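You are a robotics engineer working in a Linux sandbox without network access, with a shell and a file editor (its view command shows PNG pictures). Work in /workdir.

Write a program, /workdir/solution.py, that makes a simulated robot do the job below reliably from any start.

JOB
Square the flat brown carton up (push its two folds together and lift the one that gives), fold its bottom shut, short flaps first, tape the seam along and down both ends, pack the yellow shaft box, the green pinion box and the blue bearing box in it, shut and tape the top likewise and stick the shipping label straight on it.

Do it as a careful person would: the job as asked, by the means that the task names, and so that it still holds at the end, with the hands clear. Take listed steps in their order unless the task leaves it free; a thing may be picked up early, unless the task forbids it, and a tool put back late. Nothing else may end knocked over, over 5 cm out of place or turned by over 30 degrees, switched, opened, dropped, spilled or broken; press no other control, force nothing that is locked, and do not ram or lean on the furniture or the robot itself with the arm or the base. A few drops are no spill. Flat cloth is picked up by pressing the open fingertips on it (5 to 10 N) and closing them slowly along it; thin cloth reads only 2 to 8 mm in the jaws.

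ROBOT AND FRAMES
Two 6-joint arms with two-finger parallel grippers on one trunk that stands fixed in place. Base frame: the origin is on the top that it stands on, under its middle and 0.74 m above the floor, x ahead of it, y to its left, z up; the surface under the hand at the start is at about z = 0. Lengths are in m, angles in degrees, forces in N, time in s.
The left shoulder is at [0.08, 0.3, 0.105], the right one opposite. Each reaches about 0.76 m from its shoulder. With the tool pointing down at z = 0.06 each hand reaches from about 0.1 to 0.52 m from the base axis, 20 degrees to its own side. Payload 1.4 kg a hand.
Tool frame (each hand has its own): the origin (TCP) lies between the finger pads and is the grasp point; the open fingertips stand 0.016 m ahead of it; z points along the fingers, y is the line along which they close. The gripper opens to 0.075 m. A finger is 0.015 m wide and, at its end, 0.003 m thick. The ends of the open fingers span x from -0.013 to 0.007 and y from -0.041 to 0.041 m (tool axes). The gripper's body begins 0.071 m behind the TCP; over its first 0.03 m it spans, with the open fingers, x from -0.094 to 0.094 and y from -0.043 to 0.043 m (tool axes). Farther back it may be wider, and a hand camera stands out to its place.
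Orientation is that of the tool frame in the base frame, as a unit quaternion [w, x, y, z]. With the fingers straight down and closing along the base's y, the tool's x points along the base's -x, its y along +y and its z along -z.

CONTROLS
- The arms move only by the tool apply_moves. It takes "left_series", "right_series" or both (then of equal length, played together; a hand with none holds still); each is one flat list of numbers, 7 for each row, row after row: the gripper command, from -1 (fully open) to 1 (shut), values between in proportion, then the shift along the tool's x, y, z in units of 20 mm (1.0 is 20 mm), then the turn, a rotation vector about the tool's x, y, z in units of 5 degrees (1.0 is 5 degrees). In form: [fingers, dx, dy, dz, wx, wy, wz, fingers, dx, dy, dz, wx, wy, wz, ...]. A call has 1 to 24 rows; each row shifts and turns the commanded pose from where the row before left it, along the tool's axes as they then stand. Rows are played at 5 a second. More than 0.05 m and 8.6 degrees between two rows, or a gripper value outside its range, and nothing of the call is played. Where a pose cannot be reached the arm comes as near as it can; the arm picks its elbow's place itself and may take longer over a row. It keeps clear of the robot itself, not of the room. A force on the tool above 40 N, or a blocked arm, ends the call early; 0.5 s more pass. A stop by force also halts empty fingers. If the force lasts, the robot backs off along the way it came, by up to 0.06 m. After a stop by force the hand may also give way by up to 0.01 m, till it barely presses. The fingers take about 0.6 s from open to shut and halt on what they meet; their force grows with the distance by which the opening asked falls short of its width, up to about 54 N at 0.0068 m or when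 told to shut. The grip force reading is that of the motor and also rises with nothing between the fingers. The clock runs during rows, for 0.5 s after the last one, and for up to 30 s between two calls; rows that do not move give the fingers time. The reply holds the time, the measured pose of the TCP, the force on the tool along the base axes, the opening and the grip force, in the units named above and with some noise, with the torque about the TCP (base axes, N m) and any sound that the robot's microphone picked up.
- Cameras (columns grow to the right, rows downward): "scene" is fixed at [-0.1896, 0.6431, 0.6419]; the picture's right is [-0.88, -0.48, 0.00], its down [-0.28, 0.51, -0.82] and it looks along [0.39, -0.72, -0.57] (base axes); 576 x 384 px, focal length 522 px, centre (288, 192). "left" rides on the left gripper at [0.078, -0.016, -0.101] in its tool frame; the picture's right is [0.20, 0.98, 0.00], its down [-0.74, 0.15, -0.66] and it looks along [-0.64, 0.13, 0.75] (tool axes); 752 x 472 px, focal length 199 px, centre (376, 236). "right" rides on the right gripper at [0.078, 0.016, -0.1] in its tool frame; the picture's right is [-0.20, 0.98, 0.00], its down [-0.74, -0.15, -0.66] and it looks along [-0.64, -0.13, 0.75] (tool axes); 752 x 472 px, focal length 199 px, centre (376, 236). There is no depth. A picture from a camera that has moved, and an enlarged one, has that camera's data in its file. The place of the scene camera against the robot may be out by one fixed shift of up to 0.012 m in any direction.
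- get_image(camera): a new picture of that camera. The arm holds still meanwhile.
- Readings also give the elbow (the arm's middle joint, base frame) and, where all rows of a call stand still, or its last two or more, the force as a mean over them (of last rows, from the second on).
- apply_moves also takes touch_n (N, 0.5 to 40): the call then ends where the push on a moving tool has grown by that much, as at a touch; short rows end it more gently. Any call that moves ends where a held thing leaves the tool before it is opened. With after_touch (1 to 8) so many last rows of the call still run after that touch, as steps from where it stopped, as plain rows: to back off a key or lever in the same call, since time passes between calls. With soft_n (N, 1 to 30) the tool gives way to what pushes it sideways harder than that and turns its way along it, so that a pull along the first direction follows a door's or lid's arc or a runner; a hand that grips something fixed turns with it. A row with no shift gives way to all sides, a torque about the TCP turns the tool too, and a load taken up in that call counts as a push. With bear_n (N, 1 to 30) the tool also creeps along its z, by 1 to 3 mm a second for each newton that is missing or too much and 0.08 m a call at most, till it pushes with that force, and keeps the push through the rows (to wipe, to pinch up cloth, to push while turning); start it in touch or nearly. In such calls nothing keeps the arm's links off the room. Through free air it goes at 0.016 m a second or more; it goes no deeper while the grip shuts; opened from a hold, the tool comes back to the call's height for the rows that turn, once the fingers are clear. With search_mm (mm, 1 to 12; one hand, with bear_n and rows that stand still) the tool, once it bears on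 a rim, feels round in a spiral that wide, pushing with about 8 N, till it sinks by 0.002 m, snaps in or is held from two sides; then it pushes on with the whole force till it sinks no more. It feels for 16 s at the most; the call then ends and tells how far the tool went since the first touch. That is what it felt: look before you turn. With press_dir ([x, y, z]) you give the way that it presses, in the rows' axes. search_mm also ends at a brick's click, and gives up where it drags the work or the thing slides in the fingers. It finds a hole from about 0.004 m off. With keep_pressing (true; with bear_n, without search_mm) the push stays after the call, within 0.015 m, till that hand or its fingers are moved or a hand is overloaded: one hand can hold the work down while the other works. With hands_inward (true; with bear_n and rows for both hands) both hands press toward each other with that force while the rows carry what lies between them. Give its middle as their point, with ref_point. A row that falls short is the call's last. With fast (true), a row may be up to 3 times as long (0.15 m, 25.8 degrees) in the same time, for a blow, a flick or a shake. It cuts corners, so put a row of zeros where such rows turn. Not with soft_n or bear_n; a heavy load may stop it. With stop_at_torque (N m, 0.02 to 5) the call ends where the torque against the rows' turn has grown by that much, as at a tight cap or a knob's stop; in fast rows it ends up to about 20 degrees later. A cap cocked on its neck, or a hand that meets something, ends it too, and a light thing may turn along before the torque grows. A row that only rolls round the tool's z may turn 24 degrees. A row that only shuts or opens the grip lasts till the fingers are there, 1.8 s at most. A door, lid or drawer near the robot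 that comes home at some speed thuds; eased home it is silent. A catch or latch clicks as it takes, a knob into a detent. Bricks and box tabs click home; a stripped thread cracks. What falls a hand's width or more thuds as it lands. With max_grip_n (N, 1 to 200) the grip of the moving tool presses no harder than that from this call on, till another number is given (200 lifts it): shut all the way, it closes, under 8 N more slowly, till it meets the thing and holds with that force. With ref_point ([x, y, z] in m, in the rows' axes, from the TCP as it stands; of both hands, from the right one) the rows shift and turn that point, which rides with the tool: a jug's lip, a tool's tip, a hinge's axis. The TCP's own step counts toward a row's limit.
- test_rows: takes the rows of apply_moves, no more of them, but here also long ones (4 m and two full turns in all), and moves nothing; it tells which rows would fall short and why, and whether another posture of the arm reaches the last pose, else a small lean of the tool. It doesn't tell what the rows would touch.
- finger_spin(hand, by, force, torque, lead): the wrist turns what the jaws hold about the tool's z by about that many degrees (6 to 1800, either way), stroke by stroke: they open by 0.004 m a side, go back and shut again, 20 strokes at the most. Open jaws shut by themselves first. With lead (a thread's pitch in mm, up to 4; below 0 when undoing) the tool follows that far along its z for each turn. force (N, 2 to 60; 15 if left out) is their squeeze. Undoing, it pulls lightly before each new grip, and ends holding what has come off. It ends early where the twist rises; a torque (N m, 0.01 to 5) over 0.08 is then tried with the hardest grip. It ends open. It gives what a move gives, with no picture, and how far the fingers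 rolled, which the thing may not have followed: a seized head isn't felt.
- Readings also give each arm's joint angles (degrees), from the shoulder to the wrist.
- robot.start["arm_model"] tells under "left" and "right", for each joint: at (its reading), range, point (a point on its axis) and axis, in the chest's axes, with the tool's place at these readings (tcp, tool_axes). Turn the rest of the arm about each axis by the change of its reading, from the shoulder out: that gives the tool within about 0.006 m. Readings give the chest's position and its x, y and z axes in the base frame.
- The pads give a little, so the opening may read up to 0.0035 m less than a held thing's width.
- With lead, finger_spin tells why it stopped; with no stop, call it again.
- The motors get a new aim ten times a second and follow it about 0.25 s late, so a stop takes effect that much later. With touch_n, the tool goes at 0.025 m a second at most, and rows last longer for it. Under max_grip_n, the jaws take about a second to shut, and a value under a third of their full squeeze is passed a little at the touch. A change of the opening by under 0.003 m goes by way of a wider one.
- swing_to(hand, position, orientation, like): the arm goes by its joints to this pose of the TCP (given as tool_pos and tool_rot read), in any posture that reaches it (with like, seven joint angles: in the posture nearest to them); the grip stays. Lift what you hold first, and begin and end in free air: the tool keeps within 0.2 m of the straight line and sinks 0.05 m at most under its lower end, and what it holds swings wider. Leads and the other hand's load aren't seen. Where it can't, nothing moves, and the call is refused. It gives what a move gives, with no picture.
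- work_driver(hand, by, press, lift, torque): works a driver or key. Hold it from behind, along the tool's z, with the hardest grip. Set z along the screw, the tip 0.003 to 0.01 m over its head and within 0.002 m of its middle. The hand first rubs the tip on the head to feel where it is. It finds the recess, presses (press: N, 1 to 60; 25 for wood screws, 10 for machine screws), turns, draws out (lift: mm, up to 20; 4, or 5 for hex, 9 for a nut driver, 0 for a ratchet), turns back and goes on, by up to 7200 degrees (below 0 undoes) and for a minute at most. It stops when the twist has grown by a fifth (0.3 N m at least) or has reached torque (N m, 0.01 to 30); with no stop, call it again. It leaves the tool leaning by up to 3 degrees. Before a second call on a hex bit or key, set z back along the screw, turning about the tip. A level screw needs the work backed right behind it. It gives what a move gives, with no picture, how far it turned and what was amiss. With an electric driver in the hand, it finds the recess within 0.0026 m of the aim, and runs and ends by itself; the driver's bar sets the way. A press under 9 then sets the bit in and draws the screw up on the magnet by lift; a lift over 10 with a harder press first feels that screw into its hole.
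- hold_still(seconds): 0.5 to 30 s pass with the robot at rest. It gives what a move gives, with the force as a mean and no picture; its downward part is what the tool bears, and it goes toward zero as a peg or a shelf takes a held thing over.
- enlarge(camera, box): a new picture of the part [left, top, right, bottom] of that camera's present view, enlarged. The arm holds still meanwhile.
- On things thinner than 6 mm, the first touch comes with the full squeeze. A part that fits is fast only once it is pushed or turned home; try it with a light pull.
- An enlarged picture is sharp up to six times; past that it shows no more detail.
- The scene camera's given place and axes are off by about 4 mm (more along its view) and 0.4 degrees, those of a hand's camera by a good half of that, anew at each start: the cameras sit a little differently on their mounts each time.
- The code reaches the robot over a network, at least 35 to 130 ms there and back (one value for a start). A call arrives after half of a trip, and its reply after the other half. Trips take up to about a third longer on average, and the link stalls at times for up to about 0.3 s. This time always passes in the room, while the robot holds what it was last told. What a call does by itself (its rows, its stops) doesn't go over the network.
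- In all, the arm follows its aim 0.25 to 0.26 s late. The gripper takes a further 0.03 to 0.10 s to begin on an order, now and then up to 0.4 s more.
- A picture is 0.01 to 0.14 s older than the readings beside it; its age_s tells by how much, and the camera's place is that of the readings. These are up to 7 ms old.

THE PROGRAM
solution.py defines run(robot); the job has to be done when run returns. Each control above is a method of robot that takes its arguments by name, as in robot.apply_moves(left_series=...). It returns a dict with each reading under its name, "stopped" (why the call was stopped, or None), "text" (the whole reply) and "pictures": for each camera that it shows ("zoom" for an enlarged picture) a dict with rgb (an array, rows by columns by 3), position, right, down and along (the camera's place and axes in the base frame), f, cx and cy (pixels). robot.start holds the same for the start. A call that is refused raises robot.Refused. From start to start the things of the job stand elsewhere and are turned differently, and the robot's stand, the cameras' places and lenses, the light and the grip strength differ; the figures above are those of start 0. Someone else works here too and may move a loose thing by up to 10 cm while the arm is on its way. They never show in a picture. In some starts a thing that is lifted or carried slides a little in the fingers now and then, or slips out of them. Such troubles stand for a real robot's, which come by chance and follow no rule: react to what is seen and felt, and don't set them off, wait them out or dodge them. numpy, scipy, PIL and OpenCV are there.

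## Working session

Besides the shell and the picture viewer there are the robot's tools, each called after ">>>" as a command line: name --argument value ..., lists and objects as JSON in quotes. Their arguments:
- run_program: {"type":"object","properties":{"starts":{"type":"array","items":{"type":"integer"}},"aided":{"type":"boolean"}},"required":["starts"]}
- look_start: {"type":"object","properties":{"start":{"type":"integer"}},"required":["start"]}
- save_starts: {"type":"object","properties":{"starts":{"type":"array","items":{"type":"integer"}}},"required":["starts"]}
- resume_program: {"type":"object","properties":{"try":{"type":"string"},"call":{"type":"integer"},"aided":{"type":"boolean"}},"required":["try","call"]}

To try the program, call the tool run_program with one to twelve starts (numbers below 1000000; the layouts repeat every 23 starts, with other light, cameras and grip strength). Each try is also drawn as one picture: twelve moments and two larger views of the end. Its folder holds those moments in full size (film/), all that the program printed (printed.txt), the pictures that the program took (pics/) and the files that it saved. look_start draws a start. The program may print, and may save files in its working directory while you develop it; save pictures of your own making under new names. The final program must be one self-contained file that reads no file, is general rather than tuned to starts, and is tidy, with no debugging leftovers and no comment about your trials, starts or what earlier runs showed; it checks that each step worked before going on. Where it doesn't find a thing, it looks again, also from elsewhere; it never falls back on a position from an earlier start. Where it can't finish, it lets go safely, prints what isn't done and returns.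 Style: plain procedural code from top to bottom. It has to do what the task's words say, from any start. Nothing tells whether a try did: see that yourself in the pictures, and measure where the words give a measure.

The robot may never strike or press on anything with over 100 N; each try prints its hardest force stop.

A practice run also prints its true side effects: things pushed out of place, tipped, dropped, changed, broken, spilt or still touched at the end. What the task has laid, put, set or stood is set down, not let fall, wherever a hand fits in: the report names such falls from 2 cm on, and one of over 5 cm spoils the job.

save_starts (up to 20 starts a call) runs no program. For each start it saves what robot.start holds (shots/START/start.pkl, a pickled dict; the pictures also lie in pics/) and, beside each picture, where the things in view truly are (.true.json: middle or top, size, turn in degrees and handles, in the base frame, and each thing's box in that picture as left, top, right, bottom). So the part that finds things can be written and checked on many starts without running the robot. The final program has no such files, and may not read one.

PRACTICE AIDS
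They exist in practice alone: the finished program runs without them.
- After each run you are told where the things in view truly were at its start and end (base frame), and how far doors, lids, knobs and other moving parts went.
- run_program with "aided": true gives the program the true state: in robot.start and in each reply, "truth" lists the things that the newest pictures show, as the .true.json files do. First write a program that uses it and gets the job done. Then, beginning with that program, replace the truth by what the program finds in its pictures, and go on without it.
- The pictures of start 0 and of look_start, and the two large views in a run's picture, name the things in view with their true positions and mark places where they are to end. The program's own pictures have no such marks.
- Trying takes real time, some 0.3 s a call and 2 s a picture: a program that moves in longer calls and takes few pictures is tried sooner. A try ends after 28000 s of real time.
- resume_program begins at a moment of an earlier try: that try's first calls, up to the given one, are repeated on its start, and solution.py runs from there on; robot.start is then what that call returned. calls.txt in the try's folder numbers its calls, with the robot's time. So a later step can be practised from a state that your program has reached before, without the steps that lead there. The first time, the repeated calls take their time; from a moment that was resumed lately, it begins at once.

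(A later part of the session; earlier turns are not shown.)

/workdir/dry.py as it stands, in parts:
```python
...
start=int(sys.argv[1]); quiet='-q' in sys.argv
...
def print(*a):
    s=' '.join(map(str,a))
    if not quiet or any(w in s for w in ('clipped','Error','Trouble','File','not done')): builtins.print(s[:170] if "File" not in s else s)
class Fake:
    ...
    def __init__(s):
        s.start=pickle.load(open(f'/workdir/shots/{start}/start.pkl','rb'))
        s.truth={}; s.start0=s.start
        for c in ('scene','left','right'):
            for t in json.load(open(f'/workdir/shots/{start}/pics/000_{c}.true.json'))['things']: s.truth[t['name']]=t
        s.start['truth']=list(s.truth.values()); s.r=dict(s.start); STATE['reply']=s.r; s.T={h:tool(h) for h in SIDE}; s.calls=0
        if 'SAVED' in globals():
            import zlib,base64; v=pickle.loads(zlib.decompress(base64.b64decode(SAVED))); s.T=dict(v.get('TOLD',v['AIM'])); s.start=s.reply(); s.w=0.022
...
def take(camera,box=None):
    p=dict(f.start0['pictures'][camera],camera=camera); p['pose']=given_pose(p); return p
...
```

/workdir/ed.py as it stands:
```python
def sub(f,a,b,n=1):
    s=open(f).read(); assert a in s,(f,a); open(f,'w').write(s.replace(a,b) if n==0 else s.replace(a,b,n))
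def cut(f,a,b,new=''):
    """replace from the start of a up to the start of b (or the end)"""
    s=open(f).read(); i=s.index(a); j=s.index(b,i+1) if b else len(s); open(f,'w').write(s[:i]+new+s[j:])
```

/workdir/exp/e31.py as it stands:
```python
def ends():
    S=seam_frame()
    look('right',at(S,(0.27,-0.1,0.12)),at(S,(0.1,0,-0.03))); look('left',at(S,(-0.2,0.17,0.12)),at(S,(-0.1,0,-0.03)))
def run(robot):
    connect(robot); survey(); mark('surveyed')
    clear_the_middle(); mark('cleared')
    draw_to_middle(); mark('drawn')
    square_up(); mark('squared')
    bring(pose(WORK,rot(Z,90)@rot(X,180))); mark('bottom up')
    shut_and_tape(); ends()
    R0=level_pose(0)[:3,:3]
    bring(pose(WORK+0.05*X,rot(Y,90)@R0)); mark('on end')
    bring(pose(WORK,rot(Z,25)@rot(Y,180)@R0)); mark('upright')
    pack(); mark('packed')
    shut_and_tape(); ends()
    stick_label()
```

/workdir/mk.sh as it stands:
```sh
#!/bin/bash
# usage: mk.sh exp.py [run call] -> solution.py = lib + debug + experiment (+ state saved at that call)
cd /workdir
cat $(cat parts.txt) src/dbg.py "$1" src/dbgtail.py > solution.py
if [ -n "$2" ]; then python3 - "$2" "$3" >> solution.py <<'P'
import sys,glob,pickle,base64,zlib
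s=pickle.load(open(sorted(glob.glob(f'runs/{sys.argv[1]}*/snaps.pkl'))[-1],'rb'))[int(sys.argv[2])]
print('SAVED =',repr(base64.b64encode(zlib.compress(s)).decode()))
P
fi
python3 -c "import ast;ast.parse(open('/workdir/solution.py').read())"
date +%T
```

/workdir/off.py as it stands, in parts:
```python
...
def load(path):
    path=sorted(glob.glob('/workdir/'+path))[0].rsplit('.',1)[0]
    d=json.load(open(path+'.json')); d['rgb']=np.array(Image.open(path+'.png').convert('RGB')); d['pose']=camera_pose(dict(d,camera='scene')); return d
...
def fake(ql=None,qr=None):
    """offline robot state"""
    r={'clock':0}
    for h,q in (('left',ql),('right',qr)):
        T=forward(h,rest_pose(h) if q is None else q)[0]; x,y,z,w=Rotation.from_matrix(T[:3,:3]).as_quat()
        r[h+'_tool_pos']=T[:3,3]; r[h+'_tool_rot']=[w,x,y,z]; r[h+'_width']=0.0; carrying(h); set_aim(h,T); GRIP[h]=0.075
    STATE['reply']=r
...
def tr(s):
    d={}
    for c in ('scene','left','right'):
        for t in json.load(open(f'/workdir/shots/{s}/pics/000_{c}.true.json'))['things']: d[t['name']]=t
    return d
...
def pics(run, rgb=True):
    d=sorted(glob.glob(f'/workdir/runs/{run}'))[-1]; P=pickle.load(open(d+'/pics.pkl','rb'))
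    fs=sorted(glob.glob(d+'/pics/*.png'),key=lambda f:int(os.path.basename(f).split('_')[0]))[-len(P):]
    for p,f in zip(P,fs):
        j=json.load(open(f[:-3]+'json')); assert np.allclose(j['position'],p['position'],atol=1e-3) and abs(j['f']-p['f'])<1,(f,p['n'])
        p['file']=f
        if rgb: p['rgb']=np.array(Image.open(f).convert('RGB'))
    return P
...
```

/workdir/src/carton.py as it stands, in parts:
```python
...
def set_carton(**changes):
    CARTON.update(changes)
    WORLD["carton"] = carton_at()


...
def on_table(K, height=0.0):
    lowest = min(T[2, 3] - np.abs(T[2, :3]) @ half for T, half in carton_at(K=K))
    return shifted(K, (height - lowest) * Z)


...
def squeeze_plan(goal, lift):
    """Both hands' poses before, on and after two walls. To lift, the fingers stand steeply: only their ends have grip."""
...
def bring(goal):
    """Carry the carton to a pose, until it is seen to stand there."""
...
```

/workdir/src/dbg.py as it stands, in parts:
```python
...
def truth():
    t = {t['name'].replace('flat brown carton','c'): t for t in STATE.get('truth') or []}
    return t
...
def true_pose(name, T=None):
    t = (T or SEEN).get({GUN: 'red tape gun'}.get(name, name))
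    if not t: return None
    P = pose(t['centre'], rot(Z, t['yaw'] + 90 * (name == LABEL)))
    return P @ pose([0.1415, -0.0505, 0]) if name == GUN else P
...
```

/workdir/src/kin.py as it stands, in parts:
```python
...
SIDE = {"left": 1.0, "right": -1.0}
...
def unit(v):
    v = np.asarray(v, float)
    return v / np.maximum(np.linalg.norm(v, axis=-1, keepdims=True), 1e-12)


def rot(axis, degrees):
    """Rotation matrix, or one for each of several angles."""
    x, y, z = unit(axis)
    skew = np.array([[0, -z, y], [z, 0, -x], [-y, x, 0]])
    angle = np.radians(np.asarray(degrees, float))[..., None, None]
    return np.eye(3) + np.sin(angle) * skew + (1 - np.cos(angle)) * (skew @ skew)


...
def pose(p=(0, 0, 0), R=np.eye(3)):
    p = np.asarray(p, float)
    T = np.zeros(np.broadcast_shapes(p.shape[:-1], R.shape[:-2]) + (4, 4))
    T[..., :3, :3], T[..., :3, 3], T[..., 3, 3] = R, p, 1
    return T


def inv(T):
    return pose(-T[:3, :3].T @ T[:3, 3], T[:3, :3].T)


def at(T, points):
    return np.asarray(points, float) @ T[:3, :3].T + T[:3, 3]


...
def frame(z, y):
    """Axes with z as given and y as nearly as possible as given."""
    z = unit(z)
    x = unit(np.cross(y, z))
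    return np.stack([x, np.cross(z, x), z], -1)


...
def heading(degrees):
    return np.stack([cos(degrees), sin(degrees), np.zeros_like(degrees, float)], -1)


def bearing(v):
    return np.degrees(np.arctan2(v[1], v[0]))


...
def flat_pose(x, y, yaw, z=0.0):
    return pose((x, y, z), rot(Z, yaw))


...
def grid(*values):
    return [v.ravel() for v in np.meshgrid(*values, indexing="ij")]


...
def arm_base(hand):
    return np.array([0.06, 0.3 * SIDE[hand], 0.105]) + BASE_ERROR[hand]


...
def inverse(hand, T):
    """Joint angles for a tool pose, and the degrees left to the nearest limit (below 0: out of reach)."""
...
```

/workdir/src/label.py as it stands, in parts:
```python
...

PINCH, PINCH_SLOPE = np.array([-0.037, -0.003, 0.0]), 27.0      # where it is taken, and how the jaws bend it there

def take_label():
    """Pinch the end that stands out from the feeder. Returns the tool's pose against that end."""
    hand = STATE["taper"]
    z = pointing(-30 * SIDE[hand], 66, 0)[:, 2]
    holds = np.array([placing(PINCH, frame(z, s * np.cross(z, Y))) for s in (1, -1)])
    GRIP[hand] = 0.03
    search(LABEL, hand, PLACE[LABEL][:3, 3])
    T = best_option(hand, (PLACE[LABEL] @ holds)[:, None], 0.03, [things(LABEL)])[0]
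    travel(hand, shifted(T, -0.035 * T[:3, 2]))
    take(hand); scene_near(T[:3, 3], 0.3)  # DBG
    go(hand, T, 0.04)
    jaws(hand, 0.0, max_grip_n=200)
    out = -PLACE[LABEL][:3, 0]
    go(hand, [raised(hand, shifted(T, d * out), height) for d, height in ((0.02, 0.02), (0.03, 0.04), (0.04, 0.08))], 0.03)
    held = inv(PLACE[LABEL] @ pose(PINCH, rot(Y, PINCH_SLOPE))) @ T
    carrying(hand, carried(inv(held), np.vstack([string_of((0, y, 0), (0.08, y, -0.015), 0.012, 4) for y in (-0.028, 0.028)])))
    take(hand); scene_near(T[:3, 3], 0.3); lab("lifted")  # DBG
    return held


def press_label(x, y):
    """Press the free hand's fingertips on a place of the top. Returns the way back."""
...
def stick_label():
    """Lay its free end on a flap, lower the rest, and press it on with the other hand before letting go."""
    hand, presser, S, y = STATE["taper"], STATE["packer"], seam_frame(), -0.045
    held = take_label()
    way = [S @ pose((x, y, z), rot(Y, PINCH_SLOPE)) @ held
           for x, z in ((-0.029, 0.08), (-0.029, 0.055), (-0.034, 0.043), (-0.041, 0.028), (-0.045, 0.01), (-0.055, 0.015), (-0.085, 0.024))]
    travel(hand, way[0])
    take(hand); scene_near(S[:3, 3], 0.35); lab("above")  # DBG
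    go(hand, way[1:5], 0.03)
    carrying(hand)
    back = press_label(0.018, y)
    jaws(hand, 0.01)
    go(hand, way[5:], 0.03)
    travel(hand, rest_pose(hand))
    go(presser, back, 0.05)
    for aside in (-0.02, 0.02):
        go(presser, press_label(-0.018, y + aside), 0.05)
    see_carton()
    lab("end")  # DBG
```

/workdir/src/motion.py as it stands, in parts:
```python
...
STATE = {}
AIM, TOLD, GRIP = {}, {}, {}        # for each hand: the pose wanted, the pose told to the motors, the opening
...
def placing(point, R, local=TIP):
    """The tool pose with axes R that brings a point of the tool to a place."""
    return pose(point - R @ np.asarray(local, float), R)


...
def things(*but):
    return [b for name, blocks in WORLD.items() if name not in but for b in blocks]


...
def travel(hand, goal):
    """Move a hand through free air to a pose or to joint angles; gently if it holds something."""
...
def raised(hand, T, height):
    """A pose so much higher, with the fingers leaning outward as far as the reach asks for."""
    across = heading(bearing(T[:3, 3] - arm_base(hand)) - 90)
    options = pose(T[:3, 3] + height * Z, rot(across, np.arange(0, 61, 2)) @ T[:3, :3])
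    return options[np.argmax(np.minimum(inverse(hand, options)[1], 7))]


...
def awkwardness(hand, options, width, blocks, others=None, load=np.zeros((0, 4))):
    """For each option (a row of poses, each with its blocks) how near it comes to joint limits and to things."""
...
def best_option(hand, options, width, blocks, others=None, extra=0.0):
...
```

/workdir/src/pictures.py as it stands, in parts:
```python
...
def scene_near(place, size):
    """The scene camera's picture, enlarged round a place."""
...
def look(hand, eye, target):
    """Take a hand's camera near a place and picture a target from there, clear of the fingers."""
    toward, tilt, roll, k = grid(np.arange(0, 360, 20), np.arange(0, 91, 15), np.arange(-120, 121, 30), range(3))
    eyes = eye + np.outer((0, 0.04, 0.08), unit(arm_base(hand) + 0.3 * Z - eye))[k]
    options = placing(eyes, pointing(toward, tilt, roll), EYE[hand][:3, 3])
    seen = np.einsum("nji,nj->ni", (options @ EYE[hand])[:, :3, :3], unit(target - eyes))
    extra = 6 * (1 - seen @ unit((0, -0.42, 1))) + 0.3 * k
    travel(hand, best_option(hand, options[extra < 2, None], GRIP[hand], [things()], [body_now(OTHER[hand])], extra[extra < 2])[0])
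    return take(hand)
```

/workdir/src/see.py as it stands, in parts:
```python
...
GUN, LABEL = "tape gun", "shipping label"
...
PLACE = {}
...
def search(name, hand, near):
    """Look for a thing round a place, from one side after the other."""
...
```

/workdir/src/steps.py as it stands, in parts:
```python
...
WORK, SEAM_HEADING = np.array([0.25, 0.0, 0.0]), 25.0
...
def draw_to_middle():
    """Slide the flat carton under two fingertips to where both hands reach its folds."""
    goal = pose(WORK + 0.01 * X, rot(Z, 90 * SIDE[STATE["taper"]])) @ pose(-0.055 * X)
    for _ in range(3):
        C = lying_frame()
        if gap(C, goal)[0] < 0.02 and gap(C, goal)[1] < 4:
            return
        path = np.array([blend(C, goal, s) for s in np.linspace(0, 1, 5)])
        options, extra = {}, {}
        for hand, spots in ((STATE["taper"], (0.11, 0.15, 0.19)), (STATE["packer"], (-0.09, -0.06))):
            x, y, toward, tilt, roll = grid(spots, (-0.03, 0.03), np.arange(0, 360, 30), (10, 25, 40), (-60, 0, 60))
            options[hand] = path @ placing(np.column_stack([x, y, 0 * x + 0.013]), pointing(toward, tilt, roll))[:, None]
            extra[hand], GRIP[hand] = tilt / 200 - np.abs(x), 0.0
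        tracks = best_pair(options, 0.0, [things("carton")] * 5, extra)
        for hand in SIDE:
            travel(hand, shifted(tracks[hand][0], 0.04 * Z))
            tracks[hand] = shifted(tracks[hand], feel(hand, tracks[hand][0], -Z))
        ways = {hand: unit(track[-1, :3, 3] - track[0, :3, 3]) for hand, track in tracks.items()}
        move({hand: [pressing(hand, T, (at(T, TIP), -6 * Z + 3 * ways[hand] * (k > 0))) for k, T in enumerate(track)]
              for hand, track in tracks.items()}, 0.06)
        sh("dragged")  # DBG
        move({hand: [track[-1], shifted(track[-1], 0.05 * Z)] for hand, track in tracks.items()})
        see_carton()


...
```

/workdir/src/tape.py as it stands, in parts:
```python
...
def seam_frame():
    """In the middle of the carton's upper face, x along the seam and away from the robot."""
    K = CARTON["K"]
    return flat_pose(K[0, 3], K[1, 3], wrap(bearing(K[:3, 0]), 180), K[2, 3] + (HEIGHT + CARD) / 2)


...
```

```bash
cd /workdir && cat > /tmp/m.py <<'E'
exec(open('/workdir/off.py').read())
fake()
R=rot(Z,90)@rot(X,-90)
for x in (0.2,0.25,0.3,0.35):
  for y in (0,-0.03):
    for x2 in (x-0.05,x,x+0.05):
        set_carton(K=pose((x,y,0.089),R),corner=90.); builtins=None; print(x,y,round(x2,2),end='')
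        try: squeeze_plan(on_table(pose((x2,0,0),rot(Z,90)@rot(X,180))),0.015)
        except Trouble: pass
E
python3 /tmp/m.py; grep -n "pair\|carried\|half\|squeeze\|flipped" runs/030_start5/log.txt | cut -c1-220
```

```text
0.2 0 0.15   pair 1103 1913 cost 102.61 102.61 room 0.248
0.2 0 0.2   pair 1185 1833 cost 1.32 1.32 room 0.248
0.2 0 0.25   pair 1042 2014 cost 0.95 0.95 room 0.248
0.2 -0.03 0.15   pair 1274 2021 cost 29.03 107.41 room 0.249
0.2 -0.03 0.2   pair 1203 2024 cost 0.90 102.62 room 0.248
0.2 -0.03 0.25   pair 1124 2095 cost 0.53 100.66 room 0.248
0.25 0 0.2   pair 1113 1923 cost 28.94 28.94 room 0.248
0.25 0 0.25   pair 1042 2014 cost 0.95 0.95 room 0.248
0.25 0 0.3   pair 1033 2005 cost 0.71 0.71 room 0.248
0.25 -0.03 0.2   pair 1194 2014 cost 0.92 100.50 room 0.248
0.25 -0.03 0.25   pair 1124 2014 cost 0.53 100.50 room 0.248
0.25 -0.03 0.3   pair 1123 2104 cost 0.52 0.92 room 0.248
0.3 0 0.25   pair 1042 2014 cost 0.95 0.95 room 0.248
0.3 0 0.3   pair 1042 2014 cost 0.78 0.78 room 0.248
0.3 0 0.35   pair 962 2096 cost 0.58 0.58 room 0.248
0.3 -0.03 0.25   pair 1123 2095 cost 0.63 100.66 room 0.248
0.3 -0.03 0.3   pair 1043 2104 cost 0.62 0.91 room 0.248
0.3 -0.03 0.35   pair 1043 2176 cost 0.46 0.77 room 0.248
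0.35 0 0.3   pair 961 2095 cost 0.80 0.80 room 0.248
0.35 0 0.35   pair 962 2096 cost 0.63 0.63 room 0.248
0.35 0 0.4   pair 890 2186 cost 0.50 0.50 room 0.248
0.35 -0.03 0.3   pair 1043 2104 cost 0.62 1.05 room 0.248
0.35 -0.03 0.35   pair 1043 2176 cost 0.53 0.77 room 0.248
0.35 -0.03 0.4   pair 971 2186 cost 0.46 0.66 room 0.248
4:   pair 505 92 cost -0.12 -0.02 room 0.105
25:   pair 324 256 cost 0.49 1.64 room 0.254
27:[131s/122] squeeze: l[0.261 0.055 0.089] e[-2 8 -7] 3d F[0 7 0] r[0.254 -0.188 0.087] e[-2 -10 -8] 1d F[0 -10 2] | K[0.259 -0.062 0.089] yaw89 up-y~0 c92 b[0?,0,1,0] t[0?,0,1,-1]
28:[135s/129] half: l[0.255 0.086 0.179] e[1 8 -12] 5d F[0 6 0] r[0.251 -0.156 0.173] e[3 -9 -13] 3d F[2 -8 0] | K[0.254 -0.03 0.166] yaw89 up-y~45 c92 b[0?,0,1,0] t[0?,0,1,-1]
29:[138s/136] carried: l[0.257 0.117 0.165] e[15 8 18] 6d F[0 11 7] r[0.254 -0.125 0.142] e[13 -9 2] 5d F[-2 -11 5] | K[0.267 0. 0.136] yaw87 up-z~0 c94 b[0?,0,1,0] t[0?,4,1,-4]
30:[140s/139] flipped: l[0.246 0.152 0.135] e[-2 -5 -2] 0d F[-1 -1 -2] r[0.248 -0.158 0.133] e[-4 -1 -4] 1d F[-1 3 -1] | K[0.263 0.001 0.137] yaw87 up-z~0 c94 b[0?,0,1,0] t[0?,2,1,-1]
31:   pair 382 202 cost 0.36 0.38 room 0.072
```

```bash
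cd /workdir && cat > /tmp/e.py <<'E'
exec(open('/workdir/ed.py').read())
sub('src/steps.py','goal = pose(WORK + 0.01 * X, rot(Z, 90 * SIDE[STATE["taper"]])) @ pose(-0.055 * X)','goal = pose(WORK, rot(Z, 90 * SIDE[STATE["taper"]])) @ pose(0.005 * X)')
sub('exp/e31.py',"    bring(pose(WORK,rot(Z,90)@rot(X,180)))","    bring(pose(WORK,rot(Z,90)@rot(X,-90))); bring(pose(WORK+0.02*X,rot(Z,90)@rot(X,180)))")
E
python3 /tmp/e.py; ./mk.sh exp/e31.py; for s in 1 3 4 5 6 7 8 9 10 11 13 14 15 16 17 18 19 20 21 22; do python3 dry.py $s > /tmp/d$s.txt; echo $s $(grep "track left" /tmp/d$s.txt | sed 's/.*\] \[/[/') $(grep -A2 "cleared" /tmp/d$s.txt | grep pair) $(grep -c clipped /tmp/d$s.txt) $(grep "Trouble\|Error" /tmp/d$s.txt) $(tail -1 /tmp/d$s.txt); done; sed -n '/squared/,$p' /tmp/d7.txt | grep -v "^\[" | cut -c1-100
```

```text
03:06:45
1 [0.1 0.1 0.1 0.2 0.2 0.2 0.2 0.3 0.2 0.2 0.1 0.1] pair 496 99 cost -0.10 -0.02 room 0.163 0 Trouble: the right hand has no room 1 clock 319 calls 163 cpu 7
3 [0.1 0.1 0.1 0.2 0.2 0.2 0.2 0.3 0.2 0.2 0.1 0.1] pair 506 207 cost -0.12 -0.01 room 0.179 0 Trouble: the right hand has no room 3 clock 326 calls 164 cpu 7
4 1 Trouble: the left arm does not reach 4 clock 54 calls 33 cpu 0
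5 [0.1 0.1 0.1 0.2 0.2 0.2 0.2 0.3 0.2 0.2 0.1 0.1] pair 514 198 cost -0.12 0.05 room 0.185 0 Trouble: the right hand has no room 5 clock 330 calls 165 cpu 7
6 [0.1 0.1 0.1 0.2 0.2 0.2 0.2 0.3 0.2 0.2 0.1 0.1] pair 506 207 cost -0.11 -0.02 room 0.182 0 Trouble: the right hand has no room 6 clock 326 calls 164 cpu 7
7 [0.1 0.1 0.1 0.2 0.2 0.2 0.2 0.3 0.2 0.2 0.1 0.1] pair 506 207 cost -0.12 -0.01 room 0.179 0 Trouble: the right hand has no room 7 clock 326 calls 164 cpu 7
8 [0.1 0.1 0.1 0.2 0.2 0.2 0.2 0.3 0.2 0.2 0.1 0.1] pair 506 207 cost -0.12 -0.02 room 0.182 12 8 clock 636 calls 303 cpu 16
9 [0.1 0.1 0.1 0.2 0.2 0.2 0.2 0.3 0.2 0.2 0.1 0.1] pair 506 207 cost -0.12 -0.01 room 0.179 3 9 clock 641 calls 305 cpu 20
10 [0.1 0.1 0.1 0.2 0.2 0.2 0.2 0.3 0.2 0.2 0.1 0.1] pair 506 207 cost -0.12 -0.02 room 0.182 0 Trouble: the right hand has no room 10 clock 323 calls 163 cpu 7
11 [0.1 0.1 0.1 0.2 0.2 0.2 0.2 0.3 0.2 0.2 0.1 0.1] pair 496 99 cost -0.10 -0.02 room 0.163 0 Trouble: the right hand has no room 11 clock 326 calls 164 cpu 7
13 [0.1 0.1 0.1 0.2 0.2 0.2 0.2 0.3 0.2 0.2 0.1 0.1] pair 496 99 cost -0.10 -0.02 room 0.163 0 Trouble: the right hand has no room 13 clock 320 calls 163 cpu 7
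14 [0.1 0.1 0.1 0.2 0.2 0.2 0.2 0.3 0.2 0.2 0.1 0.1] pair 496 99 cost -0.10 -0.02 room 0.163 0 Trouble: the right hand has no room 14 clock 319 calls 163 cpu 7
15 [0.1 0.1 0.1 0.2 0.2 0.2 0.2 0.3 0.2 0.2 0.1 0.1] pair 506 207 cost -0.12 -0.01 room 0.179 0 Trouble: the right hand has no room 15 clock 326 calls 164 cpu 7
16 [0.1 0.1 0.1 0.2 0.2 0.2 0.2 0.3 0.2 0.2 0.1 0.1] pair 496 99 cost -0.10 -0.02 room 0.163 0 Trouble: the right hand has no room 16 clock 309 calls 154 cpu 7
17 [0.1 0.1 0.1 0.2 0.2 0.2 0.2 0.3 0.2 0.2 0.1 0.1] pair 496 99 cost -0.10 -0.02 room 0.163 6 17 clock 633 calls 303 cpu 17
18 [0.1 0.1 0.1 0.2 0.2 0.2 0.2 0.3 0.2 0.2 0.1 0.1] pair 506 207 cost -0.12 -0.01 room 0.179 0 Trouble: the right hand has no room 18 clock 325 calls 164 cpu 7
19 [0.1 0.1 0.1 0.2 0.2 0.2 0.2 0.3 0.2 0.2 0.1 0.1] pair 506 207 cost -0.11 -0.02 room 0.185 0 Trouble: the right hand has no room 19 clock 300 calls 146 cpu 6
20 [0.1 0.1 0.1 0.2 0.2 0.2 0.2 0.3 0.2 0.2 0.1 0.1] pair 496 99 cost -0.10 -0.02 room 0.163 0 Trouble: the right hand has no room 20 clock 321 calls 163 cpu 7
21 [0.1 0.1 0.1 0.2 0.2 0.2 0.2 0.3 0.2 0.2 0.1 0.1] pair 496 99 cost -0.10 -0.02 room 0.163 0 Trouble: the right hand has no room 21 clock 308 calls 154 cpu 7
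22 [0.1 0.1 0.1 0.2 0.2 0.2 0.2 0.3 0.2 0.2 0.1 0.1] pair 496 99 cost -0.10 -0.02 room 0.163 0 Trouble: the right hand has no room 22 clock 322 calls 163 cpu 7
== call 86: squared
   pair 1042 1932 cost 1.26 0.95 room 0.248
== call 94: bottom up
   pair 1591 977 cost 0.43 0.53 room 0.029
== call 101: short flaps
   pair 1277 10 cost 1.26 0.54 room 0.170
== call 109: yawed
   pair 1221 871 cost 0.13 0.24 room 0.036
== call 116: long flaps
   settle left 0.037 7.7
== call 125: gun ready
   option right 161 cost 1.26 margin 32 room 0.001
   option right 65 cost 0.52 margin 27 room 0.023
   settle left 0.019 8.2
   settle left 0.018 3.2
   settle left 0.013 0.9
== call 164: taped
   option right 67 cost 102.10 margin -0 room 0.000
Traceback (most recent call last):
  File "solution.py", line 1806, in run
  File "solution.py", line 1775, in run
  File "solution.py", line 1768, in ends
  File "solution.py", line 772, in look
  File "solution.py", line 644, in best_option
Trouble: the right hand has no room

== call 164: end
7 clock 326 calls 164 cpu 7
```

```bash
cd /workdir && cat > /tmp/e.py <<'E'
exec(open('/workdir/ed.py').read())
sub('src/pictures.py','''range(3))
    eyes = eye + np.outer((0, 0.04, 0.08), unit(arm_base(hand) + 0.3 * Z - eye))[k]''','''range(5))
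    easy = arm_base(hand) + 0.2 * heading(bearing(target - arm_base(hand))) + 0.22 * Z
    eyes = eye + np.outer((0, 0.15, 0.35, 0.6, 1), easy - eye)[k]''')
sub('exp/e31.py',"look('right',at(S,(0.27,-0.1,0.12)),at(S,(0.1,0,-0.03))); look('left',at(S,(-0.2,0.17,0.12)),at(S,(-0.1,0,-0.03)))","look('left',at(S,(0.27,0.12,0.12)),at(S,(0.1,0,-0.03))); look('right',at(S,(-0.25,-0.12,0.12)),at(S,(-0.1,0,-0.03)))")
sub('dry.py',"        s.start['truth']=","        if start==4: s.truth.update(pickle.load(open('/workdir/runs/058_start4/pics.pkl','rb'))[0]['truth'])\n        s.start['truth']=")
E
python3 /tmp/e.py; ./mk.sh exp/e31.py; for s in 1 3 4 5 6 7 8 9 10 11 13 14 15 16 17 18 19 20 21 22; do python3 dry.py $s > /tmp/d$s.txt; echo $s $(grep -c clipped /tmp/d$s.txt) $(grep "Trouble\|Error" /tmp/d$s.txt) $(tail -1 /tmp/d$s.txt); done; sed -n '/taped/,$p' /tmp/d8.txt | grep -v "^\[" | cut -c1-100
```

```text
03:09:47
1 5 1 clock 621 calls 302 cpu 15
3 2 3 clock 629 calls 304 cpu 14
4 0 4 clock 616 calls 296 cpu 15
5 0 5 clock 634 calls 305 cpu 16
6 12 6 clock 632 calls 305 cpu 15
7 2 7 clock 630 calls 304 cpu 14
8 11 8 clock 626 calls 302 cpu 14
9 2 9 clock 630 calls 304 cpu 15
10 11 10 clock 625 calls 302 cpu 14
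11 5 11 clock 628 calls 303 cpu 13
13 5 13 clock 622 calls 302 cpu 14
14 5 14 clock 622 calls 302 cpu 14
15 2 15 clock 630 calls 304 cpu 13
16 5 16 clock 611 calls 293 cpu 14
17 5 17 clock 623 calls 302 cpu 13
18 2 18 clock 629 calls 304 cpu 12
19 15 Trouble: the left arm does not reach 19 clock 563 calls 266 cpu 12
20 5 20 clock 623 calls 302 cpu 14
21 5 21 clock 611 calls 293 cpu 14
22 5 22 clock 625 calls 302 cpu 15
== call 163: taped
   option left 895 cost 0.80 margin 11 room 0.067
   option right 723 cost 0.27 margin 14 room 0.045
   pair 2430 2023 cost 0.92 0.64 room 0.185
== call 173: on end
   pair 1953 2897 cost 0.79 0.60 room 0.183
== call 181: upright
   pick yellow shaft box 0.45
   set yellow shaft box [0.262 0.056 0.029] {'centre': [0.077, -0.152, 0.017], 'yaw': -17.0, 'tilt':
   pick green pinion box 0.85
   set green pinion box [0.34  0.009 0.027] {'centre': [0.214, -0.155, 0.015], 'yaw': -161.0, 'tilt'
   pick blue bearing box 0.52
   set blue bearing box [ 0.279 -0.02   0.022] {'centre': [0.182, -0.001, 0.01], 'yaw': -172.0, 'til
== call 210: packed
   pair 2222 1327 cost 3.35 0.32 room 0.026
   option right 857 cost 0.17 margin 32 room 0.027
== call 222: short flaps
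== call 222: yawed
   pair 1600 982 cost 0.23 0.14 room 0.034
== call 229: long flaps
   settle left 0.011 1.6
   settle left 0.014 6.5
== call 238: gun ready
   option right 162 cost 1.21 margin 57 room 0.001
   option right 130 cost 0.49 margin 28 room 0.022
   settle left 0.014 8.3
   settle left 0.018 2.7
   settle left 0.012 1.6
== call 276: taped
   option left 772 cost 0.64 margin 6 room 0.067
   option right 482 cost 0.11 margin 22 room 0.049
   option left 872 cost 0.37 margin 17 room 0.039
   option left 0 cost 0.56 margin 7 room 0.022
clipped left [0.168 0.527 0.095] [ 36.  28. 102.  92.  57.  60.] -3.9
clipped left [0.165 0.543 0.111] [ 35.  19. 109.  88.  67.  81.] -0.1
clipped left [0.168 0.543 0.116] [ 35.  19. 108.  89.  67.  82.] -1.4
clipped left [0.17  0.543 0.121] [ 35.  19. 107.  91.  68.  83.] -2.7
clipped left [0.172 0.543 0.127] [ 34.  18. 106.  92.  68.  84.] -4.0
clipped left [0.173 0.543 0.132] [ 34.  18. 105.  93.  68.  84.] -5.3
clipped left [0.175 0.543 0.138] [ 34.  18. 104.  95.  68.  85.] -6.6
clipped left [0.176 0.543 0.144] [ 34.  17. 103.  96.  68.  86.] -7.9
clipped left [0.178 0.543 0.149] [ 34.  17. 102.  97.  68.  86.] -9.2
clipped left [0.179 0.543 0.155] [ 33.  17. 101.  99.  68.  87.] -10.5
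clipped left [0.18  0.543 0.161] [ 33.  16. 100. 100.  68.  88.] -11.9
   option right 6 cost 0.07 margin 35 room 0.027
   option right 6 cost 0.07 margin 33 room 0.027
   option right 6 cost 0.06 margin 38 room 0.027
== call 302: end
8 clock 626 calls 302 cpu 14
```

```bash
cd /workdir && cat > /tmp/e.py <<'E'
exec(open('/workdir/ed.py').read())
sub('src/motion.py','''    options = pose(T[:3, 3] + height * Z, rot(across, np.arange(0, 61, 2)) @ T[:3, :3])
    return options[np.argmax(np.minimum(inverse(hand, options)[1], 7))]''','''    lean, yaw = grid(np.arange(0, 61, 2), np.arange(-40, 41, 5))
    options = pose(T[:3, 3] + height * Z, rot(across, lean) @ rot(Z, yaw) @ T[:3, :3])
    return options[np.argmax(np.minimum(inverse(hand, options)[1], 7) - (lean + 3 * np.abs(yaw)) / 100)]''')
E
python3 /tmp/e.py; ./mk.sh exp/e31.py; for s in 1 6 19; do python3 dry.py $s > /tmp/d$s.txt; echo $s $(grep -c clipped /tmp/d$s.txt) $(grep "Trouble\|Error" /tmp/d$s.txt) $(tail -1 /tmp/d$s.txt); done; tail -8 /tmp/d19.txt
```

```text
03:14:52
1 0 1 clock 621 calls 302 cpu 13
6 1 6 clock 632 calls 305 cpu 12
19 1 19 clock 603 calls 286 cpu 14
   option left 662 cost 0.76 margin 9 room 0.067
   option left 0 cost 1.00 margin 1 room 0.022
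clipped left [0.168 0.477 0.095] [ 29.  25. 109.  96.  51.  70.] -8.1
   option right 6 cost 0.07 margin 35 room 0.027
   option right 6 cost 0.07 margin 33 room 0.027
   option right 6 cost 0.06 margin 38 room 0.027
== call 286: end
19 clock 603 calls 286 cpu 14
```

```bash
cd /workdir && cat > /tmp/e.py <<'E'
exec(open('/workdir/ed.py').read())
cut('src/label.py','PINCH, PINCH_SLOPE','    take(hand); scene_near(T[:3, 3], 0.3)  # DBG','''PINCH, BESIDE_SEAM = np.array([-0.037, -0.003, 0.0]), -0.045


def laying_way():
    """Poses of the label's pinched end: down on to the flap with the free end first, then back off it."""
    places = ((-0.029, 0.08), (-0.029, 0.055), (-0.034, 0.043), (-0.041, 0.028), (-0.045, 0.01), (-0.055, 0.015), (-0.085, 0.024))
    return seam_frame() @ pose([(x, BESIDE_SEAM, z) for x, z in places], rot(Y, 27))


def take_label():
    """Pinch the end that stands out from the feeder. Returns the tool's pose against that end."""
    hand = STATE["taper"]
    GRIP[hand] = 0.03
    search(LABEL, hand, PLACE[LABEL][:3, 3])
    askew, slope, side = grid(np.arange(-45, 46, 5), (15, 21, 27), (1, -1))
    holds = placing(np.zeros(3), frame(heading(askew), np.outer(side, Z)))
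    pinches = PLACE[LABEL] @ pose(PINCH, rot(Y, slope)) @ holds
    extra = awkwardness(hand, laying_way()[::2] @ holds[:, None], 0.01, [things()] * 4) + (askew / 90) ** 2
    before, T = best_option(hand, np.stack([pinches @ pose(-0.035 * Z), pinches], 1), 0.03, [things(LABEL)] * 2, None, extra)
    held = holds[np.argmin(np.abs(pinches - T).sum((1, 2)))]
    k = np.argmin(np.abs(pinches - T).sum((1, 2))); print("   pinch", askew[k], slope[k], side[k], extra[k].round(2))  # DBG
    travel(hand, before)
''')
sub('src/label.py','    held = inv(PLACE[LABEL] @ pose(PINCH, rot(Y, PINCH_SLOPE))) @ T\n','')
cut('src/label.py','    hand, presser, S, y = ','    travel(hand, way[0])','''    hand, presser = STATE["taper"], STATE["packer"]
    way = laying_way() @ take_label()
''')
sub('src/label.py','scene_near(S[:3, 3], 0.35)','scene_near(seam_frame()[:3, 3], 0.35)')
sub('src/label.py','press_label(0.018, y)','press_label(0.018, BESIDE_SEAM)');sub('src/label.py','y + aside','BESIDE_SEAM + aside')
E
python3 /tmp/e.py; ./mk.sh exp/e31.py; for s in 1 4 7 19; do python3 dry.py $s > /tmp/d$s.txt; echo $s $(grep -c clipped /tmp/d$s.txt) $(grep "Trouble\|Error" /tmp/d$s.txt) $(tail -1 /tmp/d$s.txt) $(grep -B1 pinch /tmp/d$s.txt); done
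```

```text
03:15:47
1 0 1 clock 623 calls 302 cpu 13 option left 16 cost 1.00 margin 14 room 0.022 pinch -35 27 1 0.72
4 0 4 clock 617 calls 296 cpu 13 option left 22 cost 0.87 margin 15 room 0.019 pinch -30 27 1 0.57
7 0 7 clock 631 calls 304 cpu 13 option left 16 cost 1.08 margin 12 room 0.022 pinch -35 27 1 0.72
19 0 Trouble: the left hand has no room 19 clock 558 calls 263 cpu 12
```

```bash
cd /workdir && cat > /tmp/m.py <<'E'
exec(open('/workdir/off.py').read())
fake(); hand='left'
askew, slope = grid(np.arange(-45, 46, 15), (5,15,27))
holds = placing(np.zeros(3), frame(heading(askew), Z+0*heading(askew)))
print(askew); print(slope)
for s in (19,6,8,1,4,7):
    Lb=true_pose(LABEL,tr(s)); p=Lb @ pose(PINCH, rot(Y, slope)) @ holds
    print(s,Lb[:2,3],bearing(Lb[:3,0]).round(),np.minimum(inverse(hand,p)[1],inverse(hand,p@pose(-0.03*Z))[1]).round().astype(int))
for yaw in (25,10,0,-15,-30):
  for x in (0.25,0.3):
    set_carton(K=flat_pose(x,0,yaw,0.053),corner=90,top=[90]*4,bottom=[90]*4)
    print(yaw,x,awkwardness(hand, laying_way()[::2] @ holds[::3, None], 0.01, [things()] * 4).round(1))
E
python3 /tmp/m.py
```

```text
[-45 -45 -45 -30 -30 -30 -15 -15 -15   0   0   0  15  15  15  30  30  30  45  45  45]
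[ 5 15 27  5 15 27  5 15 27  5 15 27  5 15 27  5 15 27  5 15 27]
19 [0.092 0.5  ] 180.0 [-15  -8   1 -22 -15  -6 -29 -22 -13 -36 -29 -20 -42 -35 -28 -47 -41 -35 -51 -46 -41]
6 [0.042 0.5  ] 180.0 [ -7   0   9 -15  -7   2 -22 -14  -5 -28 -21 -13 -35 -28 -21 -40 -35 -28 -45 -41 -35]
8 [0.092 0.55 ] 180.0 [-15  -1  14 -25 -13   0 -34 -24 -12 -43 -34 -24 -52 -45 -35 -64 -56 -47 -73 -69 -64]
1 [0.042 0.55 ] 180.0 [ -4   9  17 -16  -3  11 -26 -15  -3 -35 -26 -15 -44 -36 -27 -52 -46 -38 -62 -56 -50]
4 [0.001 0.66 ] -167.0 [  2   9  18 -28  -1  17 -51 -32 -13 -69 -58 -47 -71 -62 -53 -80 -76 -71 -98 -96 -92]
7 [0.092 0.6  ] 180.0 [-10   9  17 -28 -11   6 -40 -27 -13 -54 -43 -30 -71 -64 -56 -72 -66 -60 -73 -68 -63]
25 0.25 [  0.7   0.5 110.1 145.6 156.6 176.3 196.6]
25 0.3 [  0.6   0.4   0.7 139.2 155.  187.6 212.2]
10 0.25 [ 28.1  28.2   0.2 113.5 149.7 160.6 171. ]
10 0.3 [  0.6   0.3   0.2 100.5 144.1 156.4 181.4]
0 0.25 [  0.6  28.1  28.2   0.7 127.1 157.  166.7]
0 0.3 [  0.6   0.3   0.2   0.2 114.6 151.8 163.8]
-15 0.25 [  0.7   0.6  28.1  28.2   1.4 131.1 162.7]
-15 0.3 [  0.7   0.3   0.1   0.3   0.3 119.1 157.6]
-30 0.25 [  0.9   0.4  28.1  28.1  28.2 101.8 134.4]
-30 0.3 [  0.8   0.4   0.1   0.1   0.7   0.4 122.9]
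```

```bash
cd /workdir && sed -i 's/grid(np.arange(-45, 46, 5), (15, 21, 27), (1, -1))/grid(np.arange(-55, 56, 5), np.arange(15, 46, 6), (1, -1))/; s/+ (askew \/ 90) \*\* 2$/+ (askew \/ 90) ** 2 + (slope \/ 50) ** 4/' src/label.py; ./mk.sh exp/e31.py; for s in 6 19; do python3 dry.py $s > /tmp/d$s.txt; echo $s $(grep -c clipped /tmp/d$s.txt) $(grep "Trouble\|Error" /tmp/d$s.txt) $(tail -1 /tmp/d$s.txt) $(grep -B1 pinch /tmp/d$s.txt); done
```

```text
03:16:53
6 0 6 clock 634 calls 305 cpu 13 option left 80 cost 1.30 margin 7 room 0.031 pinch -25 39 1 0.79
19 0 19 clock 603 calls 286 cpu 13 option left 44 cost 1.72 margin 6 room 0.040 pinch -40 39 1 1.2
```

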